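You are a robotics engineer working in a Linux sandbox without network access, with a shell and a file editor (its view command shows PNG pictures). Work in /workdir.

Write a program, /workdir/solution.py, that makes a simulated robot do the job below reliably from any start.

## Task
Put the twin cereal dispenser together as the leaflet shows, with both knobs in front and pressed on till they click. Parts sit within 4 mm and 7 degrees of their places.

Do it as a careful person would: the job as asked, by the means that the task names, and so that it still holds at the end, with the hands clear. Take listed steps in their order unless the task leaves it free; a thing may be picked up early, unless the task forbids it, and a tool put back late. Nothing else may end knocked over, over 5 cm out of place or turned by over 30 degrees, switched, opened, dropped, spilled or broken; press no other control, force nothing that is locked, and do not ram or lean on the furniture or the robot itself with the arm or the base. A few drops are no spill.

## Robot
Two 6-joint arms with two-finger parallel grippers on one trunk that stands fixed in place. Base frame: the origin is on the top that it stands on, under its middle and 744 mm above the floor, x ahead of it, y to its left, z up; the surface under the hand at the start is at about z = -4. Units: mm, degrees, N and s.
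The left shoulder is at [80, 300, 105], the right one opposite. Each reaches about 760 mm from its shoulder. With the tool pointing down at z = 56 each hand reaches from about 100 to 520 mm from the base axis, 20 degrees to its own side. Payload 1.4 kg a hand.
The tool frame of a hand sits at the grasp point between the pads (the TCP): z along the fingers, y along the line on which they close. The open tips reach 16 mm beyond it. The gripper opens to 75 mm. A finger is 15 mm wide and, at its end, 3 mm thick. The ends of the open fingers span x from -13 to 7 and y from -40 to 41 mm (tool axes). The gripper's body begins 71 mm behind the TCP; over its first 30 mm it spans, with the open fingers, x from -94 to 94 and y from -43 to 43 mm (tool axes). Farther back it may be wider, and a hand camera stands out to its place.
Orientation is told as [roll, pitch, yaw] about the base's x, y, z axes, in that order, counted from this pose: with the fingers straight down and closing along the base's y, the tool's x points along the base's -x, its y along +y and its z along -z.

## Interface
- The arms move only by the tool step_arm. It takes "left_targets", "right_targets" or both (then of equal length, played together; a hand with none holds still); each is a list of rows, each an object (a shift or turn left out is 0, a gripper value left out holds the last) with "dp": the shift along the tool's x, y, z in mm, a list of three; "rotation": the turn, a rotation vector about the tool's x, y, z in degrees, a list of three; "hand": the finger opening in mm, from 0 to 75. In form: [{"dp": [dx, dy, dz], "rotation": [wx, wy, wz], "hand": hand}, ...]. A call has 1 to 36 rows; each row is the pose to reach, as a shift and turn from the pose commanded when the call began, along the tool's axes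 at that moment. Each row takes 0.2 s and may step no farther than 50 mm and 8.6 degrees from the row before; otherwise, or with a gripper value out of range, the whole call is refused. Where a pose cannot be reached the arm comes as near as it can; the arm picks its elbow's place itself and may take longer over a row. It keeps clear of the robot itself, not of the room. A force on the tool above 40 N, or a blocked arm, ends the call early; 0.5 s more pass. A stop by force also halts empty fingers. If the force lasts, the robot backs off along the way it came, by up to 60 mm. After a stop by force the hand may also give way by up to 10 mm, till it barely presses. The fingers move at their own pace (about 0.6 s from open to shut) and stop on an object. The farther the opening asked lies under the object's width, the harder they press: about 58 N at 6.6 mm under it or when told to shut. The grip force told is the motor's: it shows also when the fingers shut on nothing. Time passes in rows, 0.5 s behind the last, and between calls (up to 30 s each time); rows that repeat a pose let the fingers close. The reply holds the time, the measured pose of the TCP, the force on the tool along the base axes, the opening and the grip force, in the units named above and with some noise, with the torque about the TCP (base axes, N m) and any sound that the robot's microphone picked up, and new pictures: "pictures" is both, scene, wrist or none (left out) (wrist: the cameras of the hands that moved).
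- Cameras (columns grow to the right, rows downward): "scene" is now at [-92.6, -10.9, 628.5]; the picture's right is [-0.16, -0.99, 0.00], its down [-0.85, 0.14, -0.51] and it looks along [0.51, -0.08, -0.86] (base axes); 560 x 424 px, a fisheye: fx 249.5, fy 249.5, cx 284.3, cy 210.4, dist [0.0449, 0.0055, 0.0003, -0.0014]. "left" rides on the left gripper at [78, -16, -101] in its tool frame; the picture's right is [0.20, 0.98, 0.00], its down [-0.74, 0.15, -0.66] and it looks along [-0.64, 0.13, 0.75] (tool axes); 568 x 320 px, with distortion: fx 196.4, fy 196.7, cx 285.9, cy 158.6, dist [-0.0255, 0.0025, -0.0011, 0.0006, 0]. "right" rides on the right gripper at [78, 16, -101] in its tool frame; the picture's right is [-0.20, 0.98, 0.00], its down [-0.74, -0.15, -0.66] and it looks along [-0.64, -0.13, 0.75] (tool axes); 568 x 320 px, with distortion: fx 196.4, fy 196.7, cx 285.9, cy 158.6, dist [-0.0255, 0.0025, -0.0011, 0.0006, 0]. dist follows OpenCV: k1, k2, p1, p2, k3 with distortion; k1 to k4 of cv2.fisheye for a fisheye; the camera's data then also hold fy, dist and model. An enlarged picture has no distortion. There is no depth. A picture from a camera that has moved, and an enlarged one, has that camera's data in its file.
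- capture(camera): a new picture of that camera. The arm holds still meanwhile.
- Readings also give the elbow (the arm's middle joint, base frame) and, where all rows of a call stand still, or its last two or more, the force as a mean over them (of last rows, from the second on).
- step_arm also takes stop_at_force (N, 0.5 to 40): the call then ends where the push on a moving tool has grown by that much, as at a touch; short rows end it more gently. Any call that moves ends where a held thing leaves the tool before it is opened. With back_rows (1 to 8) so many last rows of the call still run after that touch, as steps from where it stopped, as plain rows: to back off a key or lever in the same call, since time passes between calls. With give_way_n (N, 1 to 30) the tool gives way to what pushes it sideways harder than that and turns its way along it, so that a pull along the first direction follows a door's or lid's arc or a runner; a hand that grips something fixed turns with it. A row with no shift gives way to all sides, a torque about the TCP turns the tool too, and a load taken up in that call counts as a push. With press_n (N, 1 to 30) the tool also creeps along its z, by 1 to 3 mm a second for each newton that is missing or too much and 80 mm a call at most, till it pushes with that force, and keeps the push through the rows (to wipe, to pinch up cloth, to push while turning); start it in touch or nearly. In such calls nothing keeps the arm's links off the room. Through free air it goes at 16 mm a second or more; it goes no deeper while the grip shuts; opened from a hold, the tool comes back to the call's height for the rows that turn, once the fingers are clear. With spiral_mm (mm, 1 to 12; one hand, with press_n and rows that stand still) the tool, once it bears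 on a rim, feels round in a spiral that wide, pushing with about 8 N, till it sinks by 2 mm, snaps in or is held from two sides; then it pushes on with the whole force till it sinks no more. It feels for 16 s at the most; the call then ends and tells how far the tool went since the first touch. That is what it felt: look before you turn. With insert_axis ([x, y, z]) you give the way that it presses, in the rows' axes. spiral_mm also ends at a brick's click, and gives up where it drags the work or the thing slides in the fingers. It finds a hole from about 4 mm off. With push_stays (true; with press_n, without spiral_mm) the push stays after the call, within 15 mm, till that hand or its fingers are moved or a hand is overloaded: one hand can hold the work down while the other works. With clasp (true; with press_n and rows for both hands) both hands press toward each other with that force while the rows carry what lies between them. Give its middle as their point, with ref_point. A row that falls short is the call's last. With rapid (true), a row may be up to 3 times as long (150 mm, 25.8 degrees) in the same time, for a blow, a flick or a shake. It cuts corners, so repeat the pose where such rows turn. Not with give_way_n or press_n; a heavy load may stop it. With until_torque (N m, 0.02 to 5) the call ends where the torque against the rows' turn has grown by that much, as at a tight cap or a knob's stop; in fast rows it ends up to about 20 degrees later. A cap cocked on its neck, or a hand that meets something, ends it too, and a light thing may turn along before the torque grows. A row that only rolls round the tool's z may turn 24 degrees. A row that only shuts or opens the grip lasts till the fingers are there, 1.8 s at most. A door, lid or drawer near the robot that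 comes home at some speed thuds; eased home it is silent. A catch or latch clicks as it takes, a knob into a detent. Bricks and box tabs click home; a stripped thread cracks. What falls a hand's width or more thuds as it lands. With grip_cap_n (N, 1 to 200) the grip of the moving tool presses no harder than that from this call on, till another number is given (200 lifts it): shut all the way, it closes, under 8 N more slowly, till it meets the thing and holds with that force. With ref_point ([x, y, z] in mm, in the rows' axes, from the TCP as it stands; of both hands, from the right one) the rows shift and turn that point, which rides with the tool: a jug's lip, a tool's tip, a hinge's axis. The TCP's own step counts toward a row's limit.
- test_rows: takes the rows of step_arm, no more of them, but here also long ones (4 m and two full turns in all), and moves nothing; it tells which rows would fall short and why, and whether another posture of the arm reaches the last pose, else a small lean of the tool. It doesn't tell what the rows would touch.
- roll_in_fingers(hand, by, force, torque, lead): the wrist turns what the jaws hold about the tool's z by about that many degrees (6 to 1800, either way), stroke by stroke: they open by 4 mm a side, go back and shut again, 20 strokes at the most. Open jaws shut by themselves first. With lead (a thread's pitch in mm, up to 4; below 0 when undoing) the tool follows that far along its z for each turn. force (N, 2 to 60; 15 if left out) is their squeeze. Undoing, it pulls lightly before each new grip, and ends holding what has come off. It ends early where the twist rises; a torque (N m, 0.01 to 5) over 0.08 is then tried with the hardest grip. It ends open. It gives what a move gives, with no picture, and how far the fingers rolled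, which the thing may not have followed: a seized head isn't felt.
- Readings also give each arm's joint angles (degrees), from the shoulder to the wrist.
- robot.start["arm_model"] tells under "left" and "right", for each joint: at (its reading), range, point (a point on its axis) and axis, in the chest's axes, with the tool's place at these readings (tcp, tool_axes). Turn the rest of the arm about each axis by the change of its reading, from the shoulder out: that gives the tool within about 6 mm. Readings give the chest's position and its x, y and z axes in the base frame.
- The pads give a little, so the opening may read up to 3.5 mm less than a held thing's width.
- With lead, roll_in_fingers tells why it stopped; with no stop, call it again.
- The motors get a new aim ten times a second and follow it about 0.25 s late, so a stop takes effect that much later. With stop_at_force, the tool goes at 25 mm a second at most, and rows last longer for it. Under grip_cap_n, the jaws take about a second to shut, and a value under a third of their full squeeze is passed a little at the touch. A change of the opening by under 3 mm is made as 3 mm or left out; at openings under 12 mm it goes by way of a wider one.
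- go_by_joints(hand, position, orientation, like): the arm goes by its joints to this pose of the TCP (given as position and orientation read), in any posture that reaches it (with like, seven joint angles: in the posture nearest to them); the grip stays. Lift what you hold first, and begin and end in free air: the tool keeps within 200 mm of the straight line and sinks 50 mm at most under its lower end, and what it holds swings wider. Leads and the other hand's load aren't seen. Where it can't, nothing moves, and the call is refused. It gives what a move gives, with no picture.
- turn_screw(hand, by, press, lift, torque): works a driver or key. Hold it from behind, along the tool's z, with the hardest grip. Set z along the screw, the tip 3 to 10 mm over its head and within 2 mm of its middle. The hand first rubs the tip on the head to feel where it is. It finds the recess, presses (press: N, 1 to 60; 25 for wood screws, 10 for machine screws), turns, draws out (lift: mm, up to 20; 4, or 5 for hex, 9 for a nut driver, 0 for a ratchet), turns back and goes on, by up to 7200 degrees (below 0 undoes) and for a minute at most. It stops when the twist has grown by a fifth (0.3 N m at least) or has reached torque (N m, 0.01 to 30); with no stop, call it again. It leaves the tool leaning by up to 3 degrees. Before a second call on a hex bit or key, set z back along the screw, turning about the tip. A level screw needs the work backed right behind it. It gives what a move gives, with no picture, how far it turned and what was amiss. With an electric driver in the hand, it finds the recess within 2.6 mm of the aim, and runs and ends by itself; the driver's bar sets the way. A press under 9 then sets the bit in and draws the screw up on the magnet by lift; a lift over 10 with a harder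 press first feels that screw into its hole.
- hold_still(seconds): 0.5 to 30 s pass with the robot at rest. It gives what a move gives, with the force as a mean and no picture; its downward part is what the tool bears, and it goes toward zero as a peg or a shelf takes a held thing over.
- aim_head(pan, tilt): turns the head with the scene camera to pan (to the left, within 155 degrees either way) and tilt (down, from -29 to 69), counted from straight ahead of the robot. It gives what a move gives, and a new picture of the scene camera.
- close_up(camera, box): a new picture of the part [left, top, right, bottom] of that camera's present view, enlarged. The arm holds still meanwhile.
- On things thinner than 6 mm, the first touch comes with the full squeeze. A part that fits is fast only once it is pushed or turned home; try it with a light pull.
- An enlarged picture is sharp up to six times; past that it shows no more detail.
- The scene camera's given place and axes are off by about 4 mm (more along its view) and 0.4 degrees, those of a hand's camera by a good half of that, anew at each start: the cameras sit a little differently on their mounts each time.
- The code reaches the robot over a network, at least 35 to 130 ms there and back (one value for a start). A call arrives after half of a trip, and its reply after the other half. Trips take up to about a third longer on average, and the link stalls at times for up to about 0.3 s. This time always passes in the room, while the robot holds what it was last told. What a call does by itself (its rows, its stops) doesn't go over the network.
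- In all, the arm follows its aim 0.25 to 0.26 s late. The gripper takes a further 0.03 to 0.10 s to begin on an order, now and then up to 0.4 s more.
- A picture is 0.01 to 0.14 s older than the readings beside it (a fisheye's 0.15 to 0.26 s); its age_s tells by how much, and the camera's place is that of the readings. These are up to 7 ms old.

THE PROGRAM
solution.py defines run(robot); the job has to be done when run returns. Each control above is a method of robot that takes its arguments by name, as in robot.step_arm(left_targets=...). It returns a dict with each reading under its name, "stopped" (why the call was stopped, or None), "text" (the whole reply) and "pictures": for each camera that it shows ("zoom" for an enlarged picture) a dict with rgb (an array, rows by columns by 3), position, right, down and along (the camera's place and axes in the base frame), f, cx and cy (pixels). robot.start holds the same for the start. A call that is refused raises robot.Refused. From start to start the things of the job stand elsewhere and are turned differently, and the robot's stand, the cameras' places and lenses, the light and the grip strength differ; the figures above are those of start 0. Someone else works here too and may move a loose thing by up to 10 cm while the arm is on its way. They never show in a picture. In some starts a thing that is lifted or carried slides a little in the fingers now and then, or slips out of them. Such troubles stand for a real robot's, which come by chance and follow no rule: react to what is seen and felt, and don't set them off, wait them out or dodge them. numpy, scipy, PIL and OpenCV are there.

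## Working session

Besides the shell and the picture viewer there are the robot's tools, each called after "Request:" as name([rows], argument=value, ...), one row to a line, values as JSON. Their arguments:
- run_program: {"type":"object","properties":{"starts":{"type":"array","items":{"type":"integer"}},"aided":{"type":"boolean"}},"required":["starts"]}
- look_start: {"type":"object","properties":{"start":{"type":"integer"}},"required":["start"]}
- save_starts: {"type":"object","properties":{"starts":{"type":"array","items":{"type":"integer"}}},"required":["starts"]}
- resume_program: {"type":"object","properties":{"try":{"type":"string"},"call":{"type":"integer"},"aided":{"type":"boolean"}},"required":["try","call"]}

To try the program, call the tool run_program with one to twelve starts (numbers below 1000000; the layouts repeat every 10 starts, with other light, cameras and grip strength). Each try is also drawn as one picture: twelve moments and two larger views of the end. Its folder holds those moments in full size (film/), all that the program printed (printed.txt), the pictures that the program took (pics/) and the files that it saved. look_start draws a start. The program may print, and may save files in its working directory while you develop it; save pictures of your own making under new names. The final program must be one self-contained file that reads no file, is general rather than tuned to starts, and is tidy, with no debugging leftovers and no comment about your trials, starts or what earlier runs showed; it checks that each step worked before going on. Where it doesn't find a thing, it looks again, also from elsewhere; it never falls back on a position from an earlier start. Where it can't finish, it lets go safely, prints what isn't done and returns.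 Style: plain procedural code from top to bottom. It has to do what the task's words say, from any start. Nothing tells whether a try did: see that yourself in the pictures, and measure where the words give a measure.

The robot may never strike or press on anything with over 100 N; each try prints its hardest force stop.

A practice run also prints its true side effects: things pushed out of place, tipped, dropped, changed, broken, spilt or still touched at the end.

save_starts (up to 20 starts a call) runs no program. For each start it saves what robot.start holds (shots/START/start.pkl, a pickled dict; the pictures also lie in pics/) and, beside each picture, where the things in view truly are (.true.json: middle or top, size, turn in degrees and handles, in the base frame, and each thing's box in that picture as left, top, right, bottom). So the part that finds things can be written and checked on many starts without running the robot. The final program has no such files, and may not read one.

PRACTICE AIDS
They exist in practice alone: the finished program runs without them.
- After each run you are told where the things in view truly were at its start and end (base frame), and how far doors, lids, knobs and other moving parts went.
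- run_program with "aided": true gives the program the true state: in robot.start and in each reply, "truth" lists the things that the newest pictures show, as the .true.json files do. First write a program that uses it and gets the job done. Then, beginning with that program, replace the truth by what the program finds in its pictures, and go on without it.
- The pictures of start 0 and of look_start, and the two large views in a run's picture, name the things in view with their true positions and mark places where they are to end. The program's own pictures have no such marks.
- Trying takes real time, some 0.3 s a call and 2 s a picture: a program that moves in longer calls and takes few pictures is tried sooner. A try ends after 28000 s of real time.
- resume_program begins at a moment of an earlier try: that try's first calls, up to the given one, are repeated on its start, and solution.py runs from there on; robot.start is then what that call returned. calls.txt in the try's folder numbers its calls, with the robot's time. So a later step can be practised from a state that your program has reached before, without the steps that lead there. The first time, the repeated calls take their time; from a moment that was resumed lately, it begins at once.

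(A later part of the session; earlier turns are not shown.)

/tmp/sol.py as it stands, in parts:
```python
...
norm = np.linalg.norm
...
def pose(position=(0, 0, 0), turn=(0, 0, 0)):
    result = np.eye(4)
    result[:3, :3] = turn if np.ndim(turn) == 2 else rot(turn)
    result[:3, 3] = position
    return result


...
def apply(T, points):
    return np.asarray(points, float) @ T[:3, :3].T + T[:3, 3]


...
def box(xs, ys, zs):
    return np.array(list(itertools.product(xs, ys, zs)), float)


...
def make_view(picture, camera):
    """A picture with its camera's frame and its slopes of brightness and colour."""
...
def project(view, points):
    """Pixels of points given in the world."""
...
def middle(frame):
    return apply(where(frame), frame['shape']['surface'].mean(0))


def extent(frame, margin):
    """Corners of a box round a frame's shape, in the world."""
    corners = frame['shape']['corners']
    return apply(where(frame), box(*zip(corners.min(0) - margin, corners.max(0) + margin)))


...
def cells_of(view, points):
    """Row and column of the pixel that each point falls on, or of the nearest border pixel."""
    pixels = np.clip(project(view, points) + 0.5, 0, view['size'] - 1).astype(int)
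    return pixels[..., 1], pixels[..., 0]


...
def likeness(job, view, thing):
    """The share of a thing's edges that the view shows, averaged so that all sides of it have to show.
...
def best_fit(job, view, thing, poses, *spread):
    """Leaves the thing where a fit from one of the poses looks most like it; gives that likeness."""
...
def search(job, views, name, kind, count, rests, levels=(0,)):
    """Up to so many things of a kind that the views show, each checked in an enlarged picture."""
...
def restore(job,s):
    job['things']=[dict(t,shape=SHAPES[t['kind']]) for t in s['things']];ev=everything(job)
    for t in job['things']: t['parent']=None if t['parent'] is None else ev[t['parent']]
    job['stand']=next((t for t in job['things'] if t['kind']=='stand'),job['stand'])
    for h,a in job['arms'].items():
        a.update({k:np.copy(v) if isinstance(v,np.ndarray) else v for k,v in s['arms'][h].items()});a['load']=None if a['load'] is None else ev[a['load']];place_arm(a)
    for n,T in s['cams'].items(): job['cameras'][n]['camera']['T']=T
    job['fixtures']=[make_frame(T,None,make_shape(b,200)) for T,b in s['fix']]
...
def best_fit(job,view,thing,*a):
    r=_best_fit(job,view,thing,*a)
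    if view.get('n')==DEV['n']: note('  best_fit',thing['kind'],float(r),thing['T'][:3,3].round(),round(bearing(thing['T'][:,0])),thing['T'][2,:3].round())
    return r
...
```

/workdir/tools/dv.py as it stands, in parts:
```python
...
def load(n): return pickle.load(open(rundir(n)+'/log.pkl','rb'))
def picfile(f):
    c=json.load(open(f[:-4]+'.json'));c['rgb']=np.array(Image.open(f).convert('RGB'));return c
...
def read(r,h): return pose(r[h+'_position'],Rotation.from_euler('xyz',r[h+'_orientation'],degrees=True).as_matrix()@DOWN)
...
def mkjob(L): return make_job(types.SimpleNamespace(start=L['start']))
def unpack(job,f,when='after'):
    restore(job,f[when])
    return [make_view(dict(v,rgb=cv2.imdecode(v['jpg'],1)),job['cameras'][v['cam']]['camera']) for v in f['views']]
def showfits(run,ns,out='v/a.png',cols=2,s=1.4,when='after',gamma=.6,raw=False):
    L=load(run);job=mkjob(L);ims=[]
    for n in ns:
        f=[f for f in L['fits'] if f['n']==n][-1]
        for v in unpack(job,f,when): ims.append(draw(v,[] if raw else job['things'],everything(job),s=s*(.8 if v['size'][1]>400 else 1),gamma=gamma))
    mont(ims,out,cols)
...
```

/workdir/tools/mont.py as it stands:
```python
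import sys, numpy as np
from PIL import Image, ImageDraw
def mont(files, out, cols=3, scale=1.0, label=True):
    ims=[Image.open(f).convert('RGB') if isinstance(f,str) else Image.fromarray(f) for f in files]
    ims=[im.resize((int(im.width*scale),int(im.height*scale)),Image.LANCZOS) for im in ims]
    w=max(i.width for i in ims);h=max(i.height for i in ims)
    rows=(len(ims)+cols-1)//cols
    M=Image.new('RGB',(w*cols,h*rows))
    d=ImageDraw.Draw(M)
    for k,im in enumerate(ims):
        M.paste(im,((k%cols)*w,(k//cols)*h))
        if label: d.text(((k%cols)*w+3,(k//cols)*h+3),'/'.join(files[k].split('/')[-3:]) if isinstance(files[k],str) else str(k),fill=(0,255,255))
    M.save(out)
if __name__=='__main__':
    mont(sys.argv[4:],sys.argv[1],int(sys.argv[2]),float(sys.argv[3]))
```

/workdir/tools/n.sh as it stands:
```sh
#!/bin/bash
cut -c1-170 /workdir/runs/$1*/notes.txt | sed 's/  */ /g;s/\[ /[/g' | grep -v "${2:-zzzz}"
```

View /workdir/v/a.png

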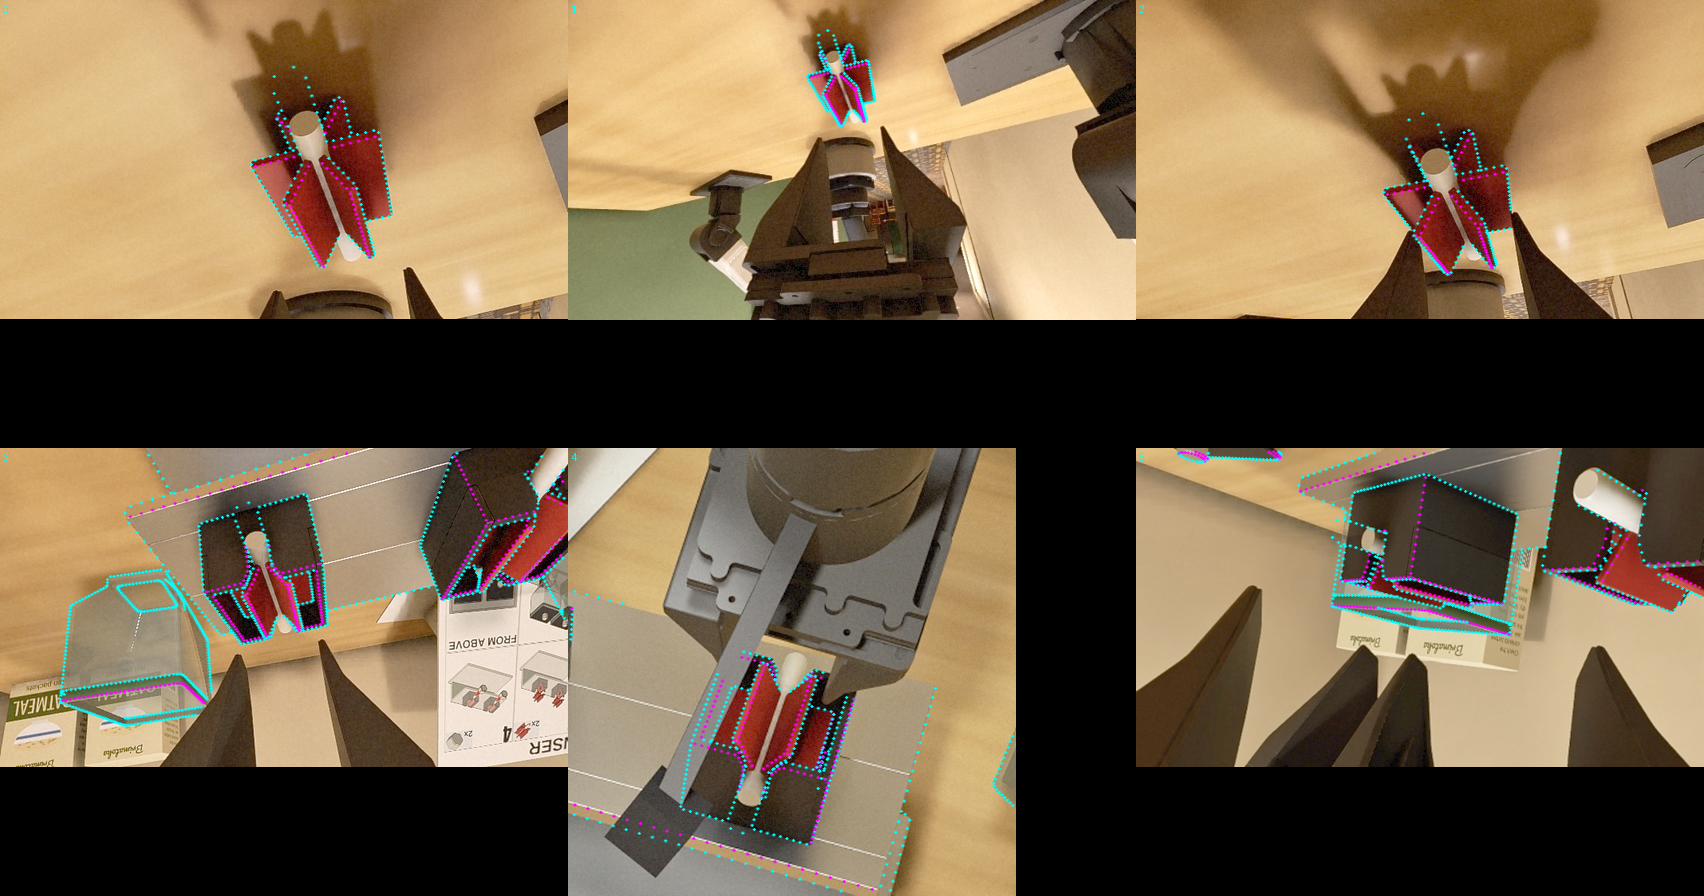

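View /workdir/v/b.png

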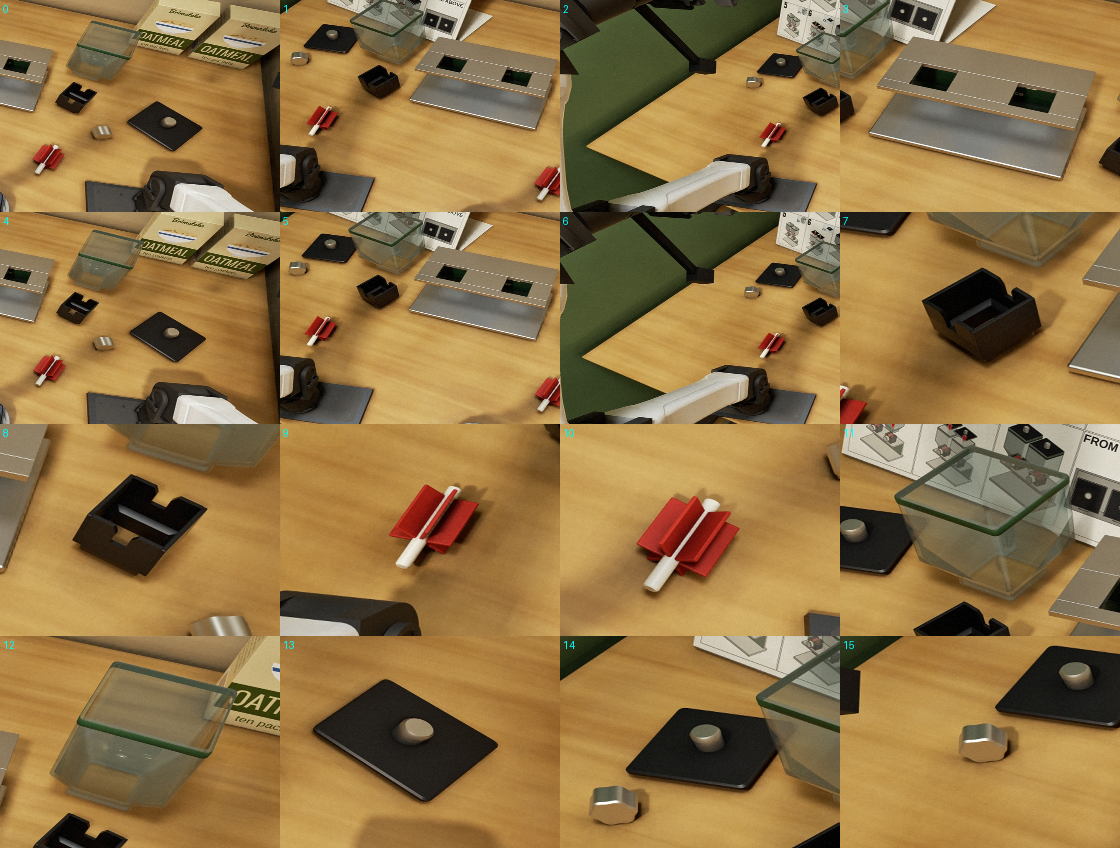

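```bash
cd /workdir && for f in runs/*/notes.txt; do grep -A1 "'snap'" $f | grep press | awk -v f=$f '{print f, $0}' | cut -c6-18,29-120; done | awk '{print}' | sed 's/notes.txt//' | awk '{printf "%s:%s(%s) ", $1, $5, $9}' ; echo; tools/n.sh 025_start224 'camfit' | awk '/held thing left/{p=1} p' | cut -c1-200 | head -120
```

```text
011_start0/no458s:2.68(3.4) 011_start0/no:[(]) 015_start1/no7:[([-15.3) 015_start3/no8:[([-15.4) 015_start3/no11:[([-13.5) 016_start101/579:[([-15.7) 016_start101/666:[([-15.8) 016_start104/426:[([-14.9) 016_start104/629:[([-15.2) 016_start106/333:[(]) 016_start106/554:[([-16.5) 016_start108/1759:[([-15.8) 017_start102/337:[([-15.3) 017_start106/330:[([-14.8) 017_start106/481:[(]) 017_start107/474:[([-16.) 017_start107/544:[([-15.) 017_start108/323:[(]) 017_start108/451:[([-15.4) 017_start110/553:[([-17.1) 017_start113/424:[([-17.2) 017_start113/478:[([-14.1) 017_start125/804:[([-14.5) 017_start125/863:[([-15.6) 021_start102/390:[([-15.4) 021_start102/558:[(]) 021_start112/400:[([-19.) 021_start112/612:[([-15.8) 021_start118/321:[([-17.6) 021_start118/476:[([-17.5) 021_start121/541:[([-14.5) 021_start121/597:[([-16.3) 021_start129/455:[(]) 021_start129/571:[([-13.6) 021_start135/638:[(]) 021_start135/704:[([-15.6) 023_start200/328:[(]) 023_start200/389:[([-16.9) 023_start201/471:[([-13.9) 023_start201/569:[([-17.5) 023_start202/675:[([-15.4) 023_start202/733:[(]) 023_start203/477:[([-18.1) 023_start203/544:[([-15.7) 023_start204/393:[(]) 023_start204/557:[(]) 023_start205/711:[([-17.4) 023_start205/770:[([-16.5) 023_start206/359:[([-17.3) 023_start206/517:[([-14.8) 023_start207/437:[([-16.) 023_start207/496:[([-14.9) 023_start208/331:[([-17.) 023_start208/488:[([-16.6) 024_start210/442:[([-16.7) 024_start210/506:[([-18.) 024_start211/434:[([-17.9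) 024_start211/488:[([-16.6) 024_start212/395:[([-16.7) 024_start212/675:[([-16.1) 024_start213/399:[([-15.9) 024_start213/459:[([-14.2) 024_start214/291:[([-15.1) 024_start214/454:[(]) 024_start215/576:[([-15.) 024_start215/652:[([-14.2) 024_start216/306:[([-15.4) 024_start216/506:[([-16.1) 024_start217/442:[([-18.) 024_start217/505:[([-15.1) 024_start218/310:[([-16.3) 024_start218/497:[([-17.9) 024_start219/486:[([-16.4) 024_start219/548:[([-16.8) 024_start229/714:[([-16.2) 024_start229/779:[([-16.) 025_start220/452:[(]) 025_start220/510:[([-16.3) 025_start221/558:[([-14.9) 025_start221/606:[([-16.5) 025_start222/557:[(]) 025_start222/615:[([-16.9) 025_start223/412:[(]) 025_start223/473:[(]) 025_start224/308:[([-13.4) 025_start224/459:[([-16.4) 025_start225/559:[([-16.) 025_start225/622:[([-16.7) 025_start226/427:[([-15.5) 025_start226/488:[([-16.1) 025_start227/461:[([-14.6) 025_start227/620:[([-15.7) 025_start228/333:[([-17.5) 025_start249/843:[([-15.4) 025_start249/908:[([-13.8) 
484 699s REPLY step_arm stopped in row 10 (right hand): the held thing left the tool; the commanded pose is now the measured one {}
484 699s SETBACK the right arm stopped: stopped in row 10 (right hand): the held thing left the tool; the commanded pose is now the measured one
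486 703s gap 12.00 12.00
487 705s CHECKPOINT hopper
490 710s best_fit hopper 0.63 [461. 271. 0.] 67 [0. 0. 1.]
491 710s best_fit lid 0.57 [334. -333. 0.] 78 [0. 0. 1.]
492 710s best_fit lid 0.61 [468. 455. 0.] 69 [0. 0. 1.]
493 710s best_fit stand 0.52 [444. 32. 0.] 0 [0. 0. 1.]
496 710s best_fit hopper 0.26 [436. 428. 0.] 68 [0. 0. 1.]
496 710s best_fit hopper 0.18 [654. 462. 0.] 66 [0. 0. 1.]
496 710s best_fit hopper 0.15 [372. 218. 0.] 58 [0. 0. 1.]
496 710s best_fit hopper 0.20 [86. 507. 0.] 78 [0. 0. 1.]
496 710s best_fit hopper 0.16 [355. 341. 0.] 68 [0. 0. 1.]
496 710s best_fit hopper 0.25 [429. 427. 12.] 67 [0. 0. 1.]
496 710s best_fit hopper 0.14 [486. 389. 12.] 16 [0. 0. 1.]
496 710s best_fit hopper 0.22 [36. 569. 55.] -12 [-1. 0. 0.]
496 710s best_fit hopper 0.24 [136. 743. 55.] -101 [-1. -0. 0.]
496 710s best_fit hopper 0.19 [597. 534. 55.] -35 [-1. -0. 0.]
496 710s best_fit hopper 0.17 [204. 595. 55.] 167 [-1. 0. 0.]
496 710s best_fit hopper 0.19 [641. 406. 55.] 115 [-1. 0. 0.]
496 710s best_fit hopper 0.21 [477. 543. 67.] -102 [-1. 0. 0.]
496 710s best_fit hopper 0.20 [353. 465. 67.] -13 [-1. 0. 0.]
496 710s best_fit hopper 0.25 [470. 455. 150.] 69 [0. 0. -1.]
496 710s best_fit hopper 0.20 [107. 595. 150.] 79 [0. 0. -1.]
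496 710s best_fit hopper 0.22 [658. 480. 150.] 53 [-0. 0. -1.]
496 710s best_fit hopper 0.16 [96. 546. 150.] 77 [0. 0. -1.]
496 710s best_fit hopper 0.15 [50. 131. 150.] 1 [0. 0. -1.]
496 710s best_fit hopper 0.37 [458. 448. 162.] 69 [0. 0. -1.]
496 710s best_fit hopper 0.19 [427. 460. 162.] 69 [0. 0. -1.]
497 710s best_fit hopper 0.38 [459. 447. 162.] 69 [-0. 0. -1.]
498 710s best_fit hopper 0.49 [453. -399. 55.] -15 [-1. -0. 0.]
499 710s best_fit hopper 0.33 [327. -326. 162.] 78 [-0. 0. -1.]
500 710s best_fit hopper 0.22 [429. 428. 12.] 68 [0. 0. 1.]
501 710s best_fit hopper 0.19 [662. 283. 150.] -84 [-0. 0. -1.]
502 710s best_fit hopper 0.26 [702. 220. 55.] 166 [-1. -0. 0.]
503 710s best_fit hopper 0.18 [662. 243. 55.] 171 [-1. 0. 0.]
504 710s best_fit hopper 0.21 [504. -433. 0.] 57 [0. 0. 1.]
761 710s plan hopper right -5.73 147.50 [453. -399.] [253. 304. 55.]
764 783s measure hopper False 0.34 d [0. 0. 0. 0. 0. 0.]
765 784s gap 81.80 75.00
766 787s SETBACK a hopper is not where it was
767 789s CHECKPOINT hopper
769 795s best_fit hopper 0.64 [461. 272. 0.] 67 [0. 0. 1.]
770 795s best_fit lid 0.57 [334. -333. 0.] 78 [0. 0. 1.]
771 795s best_fit lid 0.61 [468. 455. 0.] 69 [0. 0. 1.]
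772 795s best_fit stand 0.57 [444. 32. 0.] 0 [0. 0. 1.]
775 795s best_fit hopper 0.18 [647. 463. 0.] 69 [0. 0. 1.]
775 795s best_fit hopper 0.26 [436. 429. 0.] 68 [0. 0. 1.]
775 795s best_fit hopper 0.20 [85. 507. 0.] 79 [0. 0. 1.]
775 795s best_fit hopper 0.16 [378. 221. 0.] 59 [0. 0. 1.]
775 795s best_fit hopper 0.16 [355. 341. 0.] 68 [0. 0. 1.]
775 795s best_fit hopper 0.25 [429. 427. 12.] 68 [0. 0. 1.]
775 795s best_fit hopper 0.13 [487. 389. 12.] 16 [0. 0. 1.]
775 795s best_fit hopper 0.22 [36. 569. 55.] -13 [-1. -0. 0.]
775 795s best_fit hopper 0.25 [136. 743. 55.] -101 [-1. -0. 0.]
775 795s best_fit hopper 0.19 [597. 534. 55.] -35 [-1. -0. 0.]
775 795s best_fit hopper 0.19 [641. 406. 55.] 115 [-1. 0. 0.]
775 795s best_fit hopper 0.21 [366. 473. 55.] -14 [-1. -0. 0.]
775 795s best_fit hopper 0.20 [477. 543. 67.] -102 [-1. -0. 0.]
775 795s best_fit hopper 0.20 [353. 464. 67.] -13 [-1. 0. 0.]
775 795s best_fit hopper 0.24 [464. 450. 150.] 68 [0. 0. -1.]
775 795s best_fit hopper 0.20 [107. 595. 150.] 79 [0. 0. -1.]
775 795s best_fit hopper 0.22 [658. 480. 150.] 53 [0. 0. -1.]
775 795s best_fit hopper 0.17 [97. 545. 150.] 79 [0. 0. -1.]
775 795s best_fit hopper 0.14 [46. 131. 150.] 0 [0. 0. -1.]
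775 795s best_fit hopper 0.37 [458. 448. 162.] 69 [-0. 0. -1.]
775 795s best_fit hopper 0.19 [427. 460. 162.] 69 [-0. 0. -1.]
776 795s best_fit hopper 0.38 [459. 447. 162.] 69 [0. 0. -1.]
777 795s best_fit hopper 0.49 [453. -399. 55.] -15 [-1. 0. 0.]
778 795s best_fit hopper 0.33 [327. -326. 162.] 78 [-0. 0. -1.]
779 795s best_fit hopper 0.22 [429. 428. 12.] 68 [0. 0. 1.]
780 795s best_fit hopper 0.19 [662. 283. 150.] -84 [-0. 0. -1.]
781 795s best_fit hopper 0.21 [504. -433. 0.] 57 [0. 0. 1.]
782 795s best_fit hopper 0.26 [702. 219. 55.] 166 [-1. 0. 0.]
783 795s best_fit hopper 0.19 [581. 328. 55.] -85 [-1. -0. 0.]
865 795s plan hopper right -1.20 137.50 [453. -399.] [193. -69. 55.]
868 839s measure hopper True 0.35 d [0. 0.6 3.3 -0.8 0. 0. ] r[5. -0.4 1.3 -0.1 0.1 0.2]
869 842s glide 1 [-0.65 0.32 -1.21] sag [0.07 -0.17 -0.13 -0.09 0.18 0.29]
870 842s measure hopper True 0.35 d [0. 3.3 6.2 2.1 -0. -0. ] r[-0.5 -2. -4.3 0.2 -0.1 0.3]
878 868s glide 8 [-0.5 0.76 -0.99] sag [-0.1 -0.03 -0.23 0. -0.21 -0.11]
879 868s measure hopper False 0.41 d [0. 0. 0. 0. 0. 0.]
880 870s gap 81.80 75.00
881 872s SETBACK a hopper is not where it was
882 875s CHECKPOINT hopper
884 880s best_fit hopper 0.65 [462. 272. 0.] 67 [0. 0. 1.]
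885 880s best_fit lid 0.57 [334. -333. 0.] 78 [0. 0. 1.]
886 880s best_fit lid 0.61 [468. 455. 0.] 69 [0. 0. 1.]
887 880s best_fit stand 0.52 [444. 32. 0.] 0 [0. 0. 1.]
890 880s best_fit hopper 0.26 [436. 428. 0.] 68 [0. 0. 1.]
890 880s best_fit hopper 0.18 [647. 463. 0.] 69 [0. 0. 1.]
890 880s best_fit hopper 0.20 [85. 507. 0.] 79 [0. 0. 1.]
890 880s best_fit hopper 0.15 [372. 218. 0.] 58 [0. 0. 1.]
890 880s best_fit hopper 0.16 [355. 341. 0.] 68 [0. 0. 1.]
890 880s best_fit hopper 0.26 [429. 427. 12.] 68 [0. 0. 1.]
890 880s best_fit hopper 0.14 [501. 394. 12.] 16 [0. 0. 1.]
890 880s best_fit hopper 0.23 [181. 536. 55.] 167 [-1. 0. 0.]
890 880s best_fit hopper 0.24 [136. 743. 55.] -101 [-1. 0. 0.]
890 880s best_fit hopper 0.19 [597. 534. 55.] -35 [-1. -0. 0.]
890 880s best_fit hopper 0.18 [645. 408. 55.] 115 [-1. -0. 0.]
890 880s best_fit hopper 0.21 [366. 473. 55.] -14 [-1. -0. 0.]
890 880s best_fit hopper 0.21 [476. 543. 67.] -102 [-1. 0. 0.]
890 880s best_fit hopper 0.20 [353. 465. 67.] -13 [-1. -0. 0.]
890 880s best_fit hopper 0.25 [470. 455. 150.] 69 [0. 0. -1.]
890 880s best_fit hopper 0.20 [107. 595. 150.] 79 [0. 0. -1.]
890 880s best_fit hopper 0.22 [658. 480. 150.] 53 [0. 0. -1.]
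890 880s best_fit hopper 0.17 [98. 544. 150.] 80 [0. 0. -1.]
890 880s best_fit hopper 0.15 [46. 131. 150.] 0 [-0. 0. -1.]
890 880s best_fit hopper 0.37 [458. 448. 162.] 69 [0. 0. -1.]
890 880s best_fit hopper 0.19 [427. 460. 162.] 69 [0. 0. -1.]
891 880s best_fit hopper 0.38 [459. 447. 162.] 69 [0. 0. -1.]
892 880s best_fit hopper 0.34 [327. -327. 162.] 78 [0. 0. -1.]
893 880s best_fit hopper 0.22 [429. 428. 12.] 68 [0. 0. 1.]
894 880s best_fit hopper 0.19 [662. 283. 150.] -84 [0. 0. -1.]
895 880s best_fit hopper 0.26 [702. 220. 55.] 166 [-1. 0. 0.]
896 880s best_fit hopper 0.19 [582. 329. 55.] -85 [-1. -0. 0.]
897 880s best_fit hopper 0.24 [437. 433. 0.] 68 [0. 0. 1.]
898 880s best_fit hopper 0.24 [138. 742. 55.] -102 [-1. 0. 0.]
898 880s plan hopper left 10.70 57.50 [462. 272.] [437. -32. 150.]
900 911s measure hopper True 0.77 d [1.6 -0.7 0. 0. 0. -0.4] l[-1. -0.9 -0.6 0.2 -0.2 -0.4]
902 916s glide 2 [0.94 -0.2 0.4 ] sag [0.36 -0.6 -0.03 -0.05 -0.06 -0.53]
```

View /workdir/runs/025_start224/film.png

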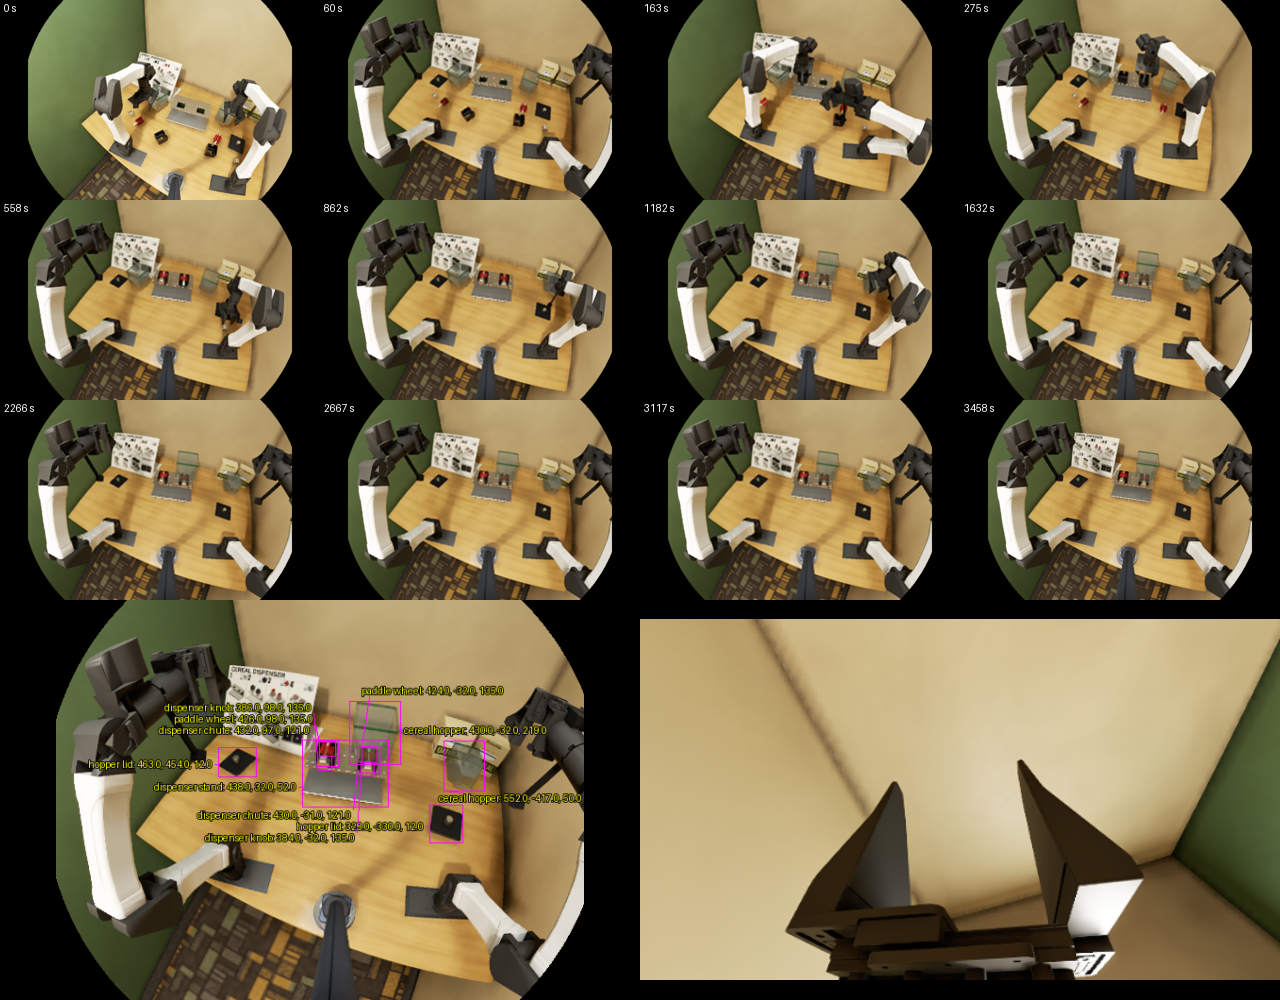

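```bash
cd /workdir && tools/n.sh 025_start224 'camfit\|best_fit' | awk '$1>=465' | grep -v 'glide\|line_up' | cut -c1-170 | head -130; cat > /tmp/a.py <<'E'
exec(open('tools/dv.py').read())
showfits((25,224),[764,868,870,879],cols=3,s=1.0)
E
python3 /tmp/a.py
```

```text
466 663s measure stand True 0.62 d [0.1 -0. 0. 0. 0. 0. ] l[-0. 0.1 0. 0. 0. 0. ] r[-0.8 -1.4 1. 0.2 0. 0.3]
466 663s seated knob [-0.7 -0.33 0.21 1.61 -0.3 -0.75] 0.44 0.38
466 663s CHECKPOINT hopper
474 680s plan hopper right 12.24 50.00 [501. -213.] [436. -32. 150.]
476 686s measure hopper True 0.75 d [-0.8 1. 0. 0. 0. -0.3] r[-1.6 0.3 -0.5 -0.2 -0.2 0.3]
478 689s measure hopper True 0.74 d [0.3 -1.7 0. 0. 0. 0.1] r[0.4 0.6 0.1 -0. -0. -0.1]
480 692s measure hopper True 0.64 d [0.7 0.9 0. 0. 0. 1.1] r[-0.3 -0.3 -0.4 0. -0. 0. ]
481 693s gap 0 2.80
483 695s measure hopper True 0.78 d [-5.9 0. -1.8 0. 2. 0.1] r[0. 0. 0. 0. 0. 0.]
484 699s REPLY step_arm stopped in row 10 (right hand): the held thing left the tool; the commanded pose is now the measured one {}
484 699s SETBACK the right arm stopped: stopped in row 10 (right hand): the held thing left the tool; the commanded pose is now the measured one
486 703s gap 12.00 12.00
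487 705s CHECKPOINT hopper
761 710s plan hopper right -5.73 147.50 [453. -399.] [253. 304. 55.]
764 783s measure hopper False 0.34 d [0. 0. 0. 0. 0. 0.]
765 784s gap 81.80 75.00
766 787s SETBACK a hopper is not where it was
767 789s CHECKPOINT hopper
865 795s plan hopper right -1.20 137.50 [453. -399.] [193. -69. 55.]
868 839s measure hopper True 0.35 d [0. 0.6 3.3 -0.8 0. 0. ] r[5. -0.4 1.3 -0.1 0.1 0.2]
870 842s measure hopper True 0.35 d [0. 3.3 6.2 2.1 -0. -0. ] r[-0.5 -2. -4.3 0.2 -0.1 0.3]
879 868s measure hopper False 0.41 d [0. 0. 0. 0. 0. 0.]
880 870s gap 81.80 75.00
881 872s SETBACK a hopper is not where it was
882 875s CHECKPOINT hopper
898 880s plan hopper left 10.70 57.50 [462. 272.] [437. -32. 150.]
900 911s measure hopper True 0.77 d [1.6 -0.7 0. 0. 0. -0.4] l[-1. -0.9 -0.6 0.2 -0.2 -0.4]
903 916s measure hopper True 0.78 d [0.5 -0.6 0. 0. 0. -1.6] l[0.1 1.9 -0.5 -0.2 -0. -0. ]
905 920s measure hopper True 0.77 d [-2.2 1.3 0. 0. 0. 2.1] l[0.2 0.6 -0.2 0.1 -0. 0.1]
907 922s measure hopper True 0.76 d [-0.7 0.5 0. 0. 0. 0.1] l[0.4 0.2 -0.4 0.1 0. 0. ]
908 924s gap 0 2.80
910 926s measure hopper True 0.74 d [0.7 0.1 0.1 0.1 0.1 -0.1] l[-0.1 -1. 0.2 0.1 -0. -0. ]
914 947s watching True [6. 4. 99. 52. -56. -59.]
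917 947s measure hopper True 0.54 d [-0.4 0.1 -0.1 0.1 -0.1 0. ] l[0.4 -2.5 0.7 0. 0.1 0.4] r[-0.9 -5.5 1.5 -0.7 0.6 -0.3]
922 953s measure hopper True 0.53 d [-0.4 -0.1 -0. 0. 0. 0. ] l[0.5 -1.7 -0.9 0.3 0.1 0.3] r[-0.5 0.1 -0.3 -0. -0.1 -0.1]
928 961s measure hopper True 0.54 d [-0.1 -0.1 -0. -0.1 -0. 0.1] l[0.4 0.1 0.4 0. 0. 0.1] r[0. -0. -0. -0. -0. -0.]
928 961s CHECKPOINT lined
929 964s down hopper [-0.6 0.3 0.23 -0.1 -0.18 0.05] [0.1 -0.7 0.8]
932 964s measure hopper True 0.59 d [0. -0. 0. -0. 0. -0.] l[-0.3 -0.1 -0. 0.1 -0. -0. ] r[0. 0.1 -0. -0. -0. 0. ]
932 964s short 0.24
934 968s gap 15.50 15.80
938 971s measure stand True 0.57 d [0.3 0.1 0. 0. 0. 0. ] l[-0.7 1.1 -0.4 -0.1 -0.2 -0.1] r[-0.1 -0.1 0.1 0. -0. -0. ]
938 971s seated hopper [-0.1 -0.55 -0.18 -0.11 -0.34 -0.36] 0.61 0.55
938 971s CHECKPOINT hopper
1430 1053s plan hopper left -10.66 102.50 [466. 449.] [160. 22. 150.]
1433 1138s measure hopper False 0.16 d [0. 0. 0. 0. 0. 0.]
1434 1139s gap 81.80 74.50
1435 1141s SETBACK a hopper is not where it was
1436 1144s CHECKPOINT hopper
1941 1217s plan hopper right -20.45 145.00 [324. -326.] [237. -4. 150.]
1944 1297s measure hopper False 0.22 d [0. 0. 0. 0. 0. 0.]
1945 1299s gap 81.80 75.00
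1946 1301s SETBACK a hopper is not where it was
1947 1303s CHECKPOINT hopper
2795 1391s SETBACK a hopper lies so that no hand can take it
2796 1528s CHECKPOINT hopper
3172 1594s plan hopper left -8.70 107.50 [465. 445.] [236. -70. 150.]
3175 1660s measure hopper False 0.16 d [0. 0. 0. 0. 0. 0.]
3176 1661s gap 81.80 74.50
3177 1664s SETBACK a hopper is not where it was
3178 1666s CHECKPOINT hopper
3586 1724s plan hopper left -14.99 132.50 [463. 447.] [252. -148. 150.]
3588 1794s measure hopper False 0.18 d [0. 0. 0. 0. 0. 0.]
3589 1796s gap 81.80 74.50
3590 1798s SETBACK a hopper is not where it was
3591 1800s CHECKPOINT hopper
3812 1904s plan hopper left -9.01 90.00 [666. 452.] [232. -88. 150.]
3815 1944s measure hopper False 0.25 d [0. 0. 0. 0. 0. 0.]
3816 1946s gap 81.80 74.50
3817 1947s SETBACK a hopper is not where it was
3818 1950s CHECKPOINT hopper
4025 2028s plan hopper right -9.72 117.50 [325. -328.] [160. 12. 150.]
4027 2064s measure hopper False 0.20 d [0. 0. 0. 0. 0. 0.]
4028 2065s gap 81.80 75.00
4029 2067s SETBACK a hopper is not where it was
4030 2070s CHECKPOINT hopper
4398 2172s plan hopper left -11.38 130.00 [537. 145.] [249. 37. 150.]
4400 2232s measure hopper False 0.04 d [0. 0. 0. 0. 0. 0.]
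4401 2233s gap 81.80 74.50
4402 2235s SETBACK a hopper is not where it was
4403 2237s CHECKPOINT hopper
5395 2331s SETBACK a hopper lies so that no hand can take it
5396 2492s CHECKPOINT hopper
5454 2608s plan hopper left 10.12 57.50 [487. 78.] [437. 97. 150.]
5458 2623s measure hopper False 0.12 d [0. 0. 0. 0. 0. 0.]
5459 2625s gap 20.50 20.40
5460 2627s SETBACK a hopper is not where it was
5461 2629s CHECKPOINT hopper
6031 2781s plan hopper left -21.26 90.00 [607. 241.] [218. -34. 150.]
6034 2879s measure hopper False 0.22 d [0. 0. 0. 0. 0. 0.]
6035 2880s gap 81.80 74.70
6036 2882s SETBACK a hopper is not where it was
6037 2885s CHECKPOINT hopper
6964 2970s SETBACK a hopper lies so that no hand can take it
6965 3129s CHECKPOINT hopper
7379 3208s plan hopper left -14.29 90.00 [524. 148.] [238. -150. 150.]
7381 3278s measure hopper False 0.03 d [0. 0. 0. 0. 0. 0.]
7382 3280s gap 81.80 74.70
7383 3282s SETBACK a hopper is not where it was
7384 3284s CHECKPOINT hopper
7773 3382s plan hopper left -9.36 90.00 [462. 165.] [245. -107. 150.]
7775 3446s measure hopper False 0.03 d [0. 0. 0. 0. 0. 0.]
7776 3448s gap 81.80 74.70
7777 3450s SETBACK a hopper is not where it was
7778 3452s SETBACK final a hopper could not be seated
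7779 3458s real 4906 cpu 1154
```

View /workdir/v/a.png

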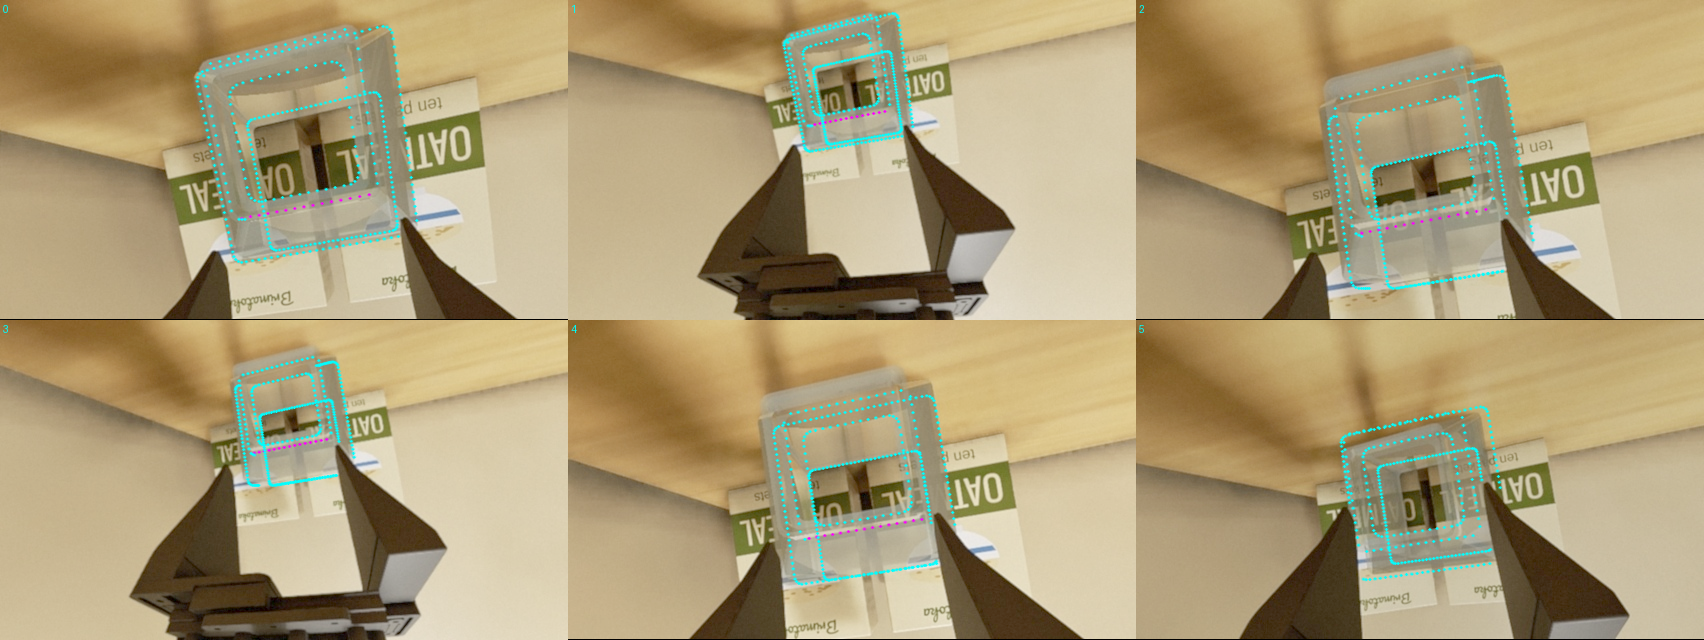

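```bash
cd /workdir && cat > dev/t22.py <<'E'
exec(open('tools/dv.py').read())
import os
from multiprocessing import Pool
def one(d):
    out=[]
    L=pickle.load(open(d+'/log.pkl','rb'));job=mkjob(L)
    n0=min(L['ck']);restore(job,L['ck'][n0])
    for l in open(d+'/notes.txt'):
        if 'best_fit wheel' in l and n0<int(l.split()[0])<n0+12:
            n=int(l.split()[0]);xyz=np.array(re.search(r'\[(.*?)\]',l)[1].split(),float)
            th=min((t for t in job['things'] if t['kind']=='wheel'),key=lambda t:norm(t['T'][:3,3]-xyz))
            best=None
            for m in (n,n+1,n+2):
                f=d+'/pics/%03d_zoom.png'%m
                if os.path.exists(f):
                    v=make_view(picfile(f),job['cameras']['scene']['camera'])
                    e=norm(project(v,middle(th))-v['size']/2)
                    if best is None or e<best[0]: best=(e,v)
            if best is None or best[0]>60: continue
            v=best[1];T=th['T']
            a=best_fit(job,v,th,[T],3,5);th['T']=th['T']@pose(turn=[0,0,180]);b=likeness(job,v,th);th['T']=T
            out.append('H%.2f/%+.2f'%(a,a-b))
    k=0
    for f in L['fits']:
        i=f['subjects'][0][0]
        if i is not None and f['after']['things'][i]['kind']=='wheel' and f['after']['things'][i]['parent'] is None and f['ok']:
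            v=unpack(job,f)[0];th=job['things'][i]
            a=likeness(job,v,th);th['T']=th['T']@pose(turn=[0,0,180]);b=likeness(job,v,th)
            out.append('%+.2f'%(a-b))
    return d[5:]+' '+' '.join(out)
with Pool(4) as p:
    for r in p.imap(one,sorted(os.path.dirname(f) for f in glob.glob('runs/02[3-9]*/log.pkl'))): print(r)
E
nproc; OMP_NUM_THREADS=1 python3 dev/t22.py
```

```text
2
023_start200 +0.03 +0.02 +0.03 +0.03 +0.03 +0.04
023_start201 +0.03 +0.02 +0.03 +0.03 +0.03 +0.04
023_start202 +0.03 +0.03 +0.04 +0.03 +0.03 +0.04
023_start203 +0.02 +0.03 +0.04 +0.03 +0.03 +0.04 +0.07 +0.07
023_start204 +0.03 +0.03 +0.04 +0.03 +0.04 +0.04
023_start205 +0.03 +0.02 +0.04 +0.04 +0.04 +0.03 +0.03 +0.03 +0.03 +0.04 +0.04
023_start206 +0.03 +0.03 +0.04 +0.03 +0.03 +0.04
023_start207 +0.04 +0.05 +0.07 +0.03 +0.03 +0.03 +0.04
023_start208 +0.02 +0.02 +0.03 +0.03 +0.03 +0.03
024_start210 +0.03 +0.03 +0.04 +0.03 +0.03 +0.04
024_start211 +0.03 +0.02 +0.03 +0.03 +0.03 +0.04
024_start212 +0.03 +0.03 +0.04 +0.03 +0.03 +0.04
024_start213 +0.04 +0.04 +0.06 +0.02 +0.03 +0.03 +0.04
024_start214 +0.03 +0.03 +0.04 +0.02 +0.03 +0.04
024_start215 +0.02 +0.02 +0.03 +0.03 +0.03 +0.04 +0.05
024_start216 +0.03 +0.03 +0.04 +0.04 +0.03 +0.03
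024_start217 +0.04 +0.04 +0.03 +0.05 +0.02 +0.03 +0.03 +0.03 +0.04
024_start218 +0.03 +0.02 +0.02 +0.03 +0.03 +0.03 +0.03
024_start219 +0.02 +0.03 +0.04 +0.03 +0.03 +0.03
024_start229 +0.03 +0.03 +0.04 +0.03 +0.03 +0.03
025_start220 +0.03 +0.03 +0.04 +0.03 +0.03 +0.03
025_start221 +0.03 +0.03 +0.03 +0.02 +0.06 +0.07
025_start222 +0.03 +0.03 +0.04 +0.03 +0.03 +0.04
025_start223 +0.03 +0.03 +0.04 +0.03 +0.04 +0.07
025_start224 +0.02 +0.03 +0.07 +0.07 +0.03 +0.03 +0.04
025_start225 +0.04 +0.04 +0.07 +0.03 +0.03 +0.02 +0.03 +0.02 +0.04
025_start226 +0.03 +0.03 +0.04 +0.03 +0.03 +0.04
025_start227 +0.02 +0.02 +0.04 +0.03 +0.03 +0.04
025_start228 +0.02 +0.02 +0.03 -0.02 -0.02 +0.00
025_start249 +0.02 +0.03 +0.04 +0.03 +0.03 +0.03
```

```bash
cd /workdir && cat runs/025_start228/pics/021_zoom.json | head -c 600; cat > dev/t22.py <<'E'
exec(open('tools/dv.py').read())
import os
from multiprocessing import Pool
def one(d):
    out=[]
    L=pickle.load(open(d+'/log.pkl','rb'));job=mkjob(L)
    n0=min(L['ck']);restore(job,L['ck'][n0]);cam=job['cameras']['scene']['camera']
    for th in [t for t in job['things'] if t['kind']=='wheel']:
        for f in sorted(glob.glob(d+'/pics/0[0-4]*_zoom.png')):
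            c=json.load(open(f[:-4]+'.json'))
            if norm(c['position']-cam['T'][:3,3])>30: continue
            v=dict(c,camera=cam)
            if norm(project(v,extent(th,12)).mean(0)-[280,212])>25 or c['f']<900: continue
            v=make_view(picfile(f),cam);T=th['T']
            a=best_fit(job,v,th,[T],3,5)
            w=[np.median(v['smooth'][cells_of(v,apply(th['T'],box(s*np.arange(38,49,2),(0,),(0,))))][:,2]) for s in (-1,1)]
            th['T']=th['T']@pose(turn=[0,0,180]);b=likeness(job,v,th);th['T']=T
            out.append('H%.2f/%+.3f %3.0f %3.0f |'%(a,a-b,*w));break
    return d[5:]+' '+' '.join(out)
with Pool(2) as p:
    for r in p.imap(one,sorted(os.path.dirname(f) for f in glob.glob('runs/02[3-9]*/log.pkl'))): print(r)
E
OMP_NUM_THREADS=1 python3 dev/t22.py
```

```text
{"position": [-88.3, 12.6, 633.5], "right": [0.1741, -0.9847, 0.0], "down": [-0.8072, -0.1427, -0.5728], "along": [0.564, 0.0997, -0.8197], "f": 748.6, "cx": 347.4, "cy": 255.4, "age_s": 0.252}023_start200 
023_start201 
023_start202 
023_start203 
023_start204 
023_start205 
023_start206 
023_start207 
023_start208 
024_start210 
024_start211 
024_start212 
024_start213 
024_start214 
024_start215 
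024_start216 
024_start217 
024_start218 
024_start219 
024_start229 
025_start220 
025_start221 
025_start222 
025_start223 
025_start224 
025_start225 
025_start226 
025_start227 
025_start228 
025_start249 
```

```bash
cd /workdir && ls runs/025_start228/pics | grep png | tr '\n' ' ' | head -c 900; for n in 028 029 030; do cat runs/025_start228/pics/${n}_zoom.json; echo; done; python3 -c "
from PIL import Image; print(Image.open('/workdir/runs/025_start228/pics/028_zoom.png').size)"
```

```text
000_left.png 000_right.png 000_scene.png 001_scene.png 002_scene.png 003_scene.png 004_scene.png 013_scene.png 014_scene.png 015_zoom.png 016_zoom.png 017_zoom.png 018_zoom.png 020_zoom.png 021_zoom.png 022_zoom.png 023_zoom.png 025_zoom.png 026_zoom.png 027_zoom.png 028_zoom.png 030_zoom.png 031_zoom.png 032_zoom.png 033_zoom.png 035_zoom.png 036_zoom.png 037_zoom.png 038_zoom.png 039_zoom.png 040_zoom.png 041_zoom.png 042_zoom.png 044_zoom.png 045_zoom.png 048_zoom.png 049_left.png 052_zoom.png 053_left.png 058_zoom.png 059_right.png 062_zoom.png 063_right.png 067_zoom.png 068_zoom.png 069_zoom.png 070_zoom.png 071_zoom.png 072_zoom.png 073_zoom.png 074_zoom.png 075_zoom.png 076_zoom.png 077_zoom.png 080_zoom.png 081_left.png 084_zoom.png 087_zoom.png 090_zoom.png 097_zoom.png 098_zoom.png 099_zoom.png 1000_zoom.png 1001_zoom.png 1008_zoom.png 1009_zoom.png 1010_zoom.png 1012_right.png{"position": [-88.3, 12.6, 633.5], "right": [0.1741, -0.9847, 0.0], "down": [-0.8072, -0.1427, -0.5728], "along": [0.564, 0.0997, -0.8197], "f": 1754.3, "cx": 603.0, "cy": 679.8, "age_s": 0.236}

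{"position": [-88.3, 12.6, 633.5], "right": [0.1741, -0.9847, 0.0], "down": [-0.8072, -0.1427, -0.5728], "along": [0.564, 0.0997, -0.8197], "f": 1614.9, "cx": -414.4, "cy": 482.8, "age_s": 0.227}
(560, 560)cat: runs/025_start228/pics/029_zoom.json: No such file or directory
```

```bash
cd /workdir && sed -i 's/-\[280,212\])>25/-[280,280])>60/' dev/t22.py && OMP_NUM_THREADS=1 python3 dev/t22.py
```

```text
023_start200 H0.61/+0.040 234  96 | H0.53/+0.039 208  80 |
023_start201 H0.65/+0.036 220  77 | H0.62/+0.040 231  80 |
023_start202 H0.62/+0.046 210  80 | H0.64/+0.041 203  94 |
023_start203 H0.59/+0.035 153  31 | H0.59/+0.037 229  77 |
023_start204 H0.62/+0.038 210  68 | H0.56/+0.032 210  68 |
023_start205 H0.62/+0.037 218  71 | H0.56/+0.044 171  72 |
023_start206 H0.63/+0.036 221  72 | H0.59/+0.039 231  75 |
023_start207 H0.62/+0.043 191  65 | H0.61/+0.041 247  91 |
023_start208 H0.61/+0.036 216  92 | H0.61/+0.039 203  95 |
024_start210 H0.61/+0.040 230  85 | H0.55/+0.041 199  73 |
024_start211 H0.64/+0.034 217  79 | H0.62/+0.039 225  78 |
024_start212 H0.64/+0.038 228 121 | H0.61/+0.043 238 104 |
024_start213 H0.59/+0.038 139  30 | H0.59/+0.034 219  71 |
024_start214 H0.65/+0.038 227  58 | H0.57/+0.034 232  79 |
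024_start215 H0.62/+0.037 223  73 | H0.58/+0.042 173  73 |
024_start216 H0.64/+0.035 221  73 | H0.57/+0.039 242  84 |
024_start217 H0.60/+0.039 254  94 | H0.61/+0.041 196  60 |
024_start218 H0.62/+0.037 230  87 | H0.62/+0.041 219  97 |
024_start219 H0.61/+0.041 255  90 | H0.59/+0.054 193 100 |
024_start229 H0.61/+0.040 214  60 | H0.58/+0.052 142  62 |
025_start220 H0.60/+0.039 209  78 | H0.55/+0.046 182  66 |
025_start221 H0.65/+0.034 221  95 | H0.64/+0.038 227  95 |
025_start222 H0.62/+0.042 211  72 | H0.64/+0.040 204  86 |
025_start223 H0.59/+0.037 167  31 | H0.60/+0.037 236  79 |
025_start224 H0.61/+0.038 217  62 | H0.57/+0.033 224  87 |
025_start225 H0.61/+0.037 246  94 | H0.56/+0.043 191  93 |
025_start226 H0.59/+0.040 223  80 | H0.64/+0.034 209  71 |
025_start227 H0.63/+0.043 180  57 | H0.61/+0.039 247  87 |
025_start228 H0.62/+0.037 218  74 | H0.58/-0.041  81 207 |
025_start249 H0.59/+0.041 248  75 | H0.58/+0.051 169  81 |
```

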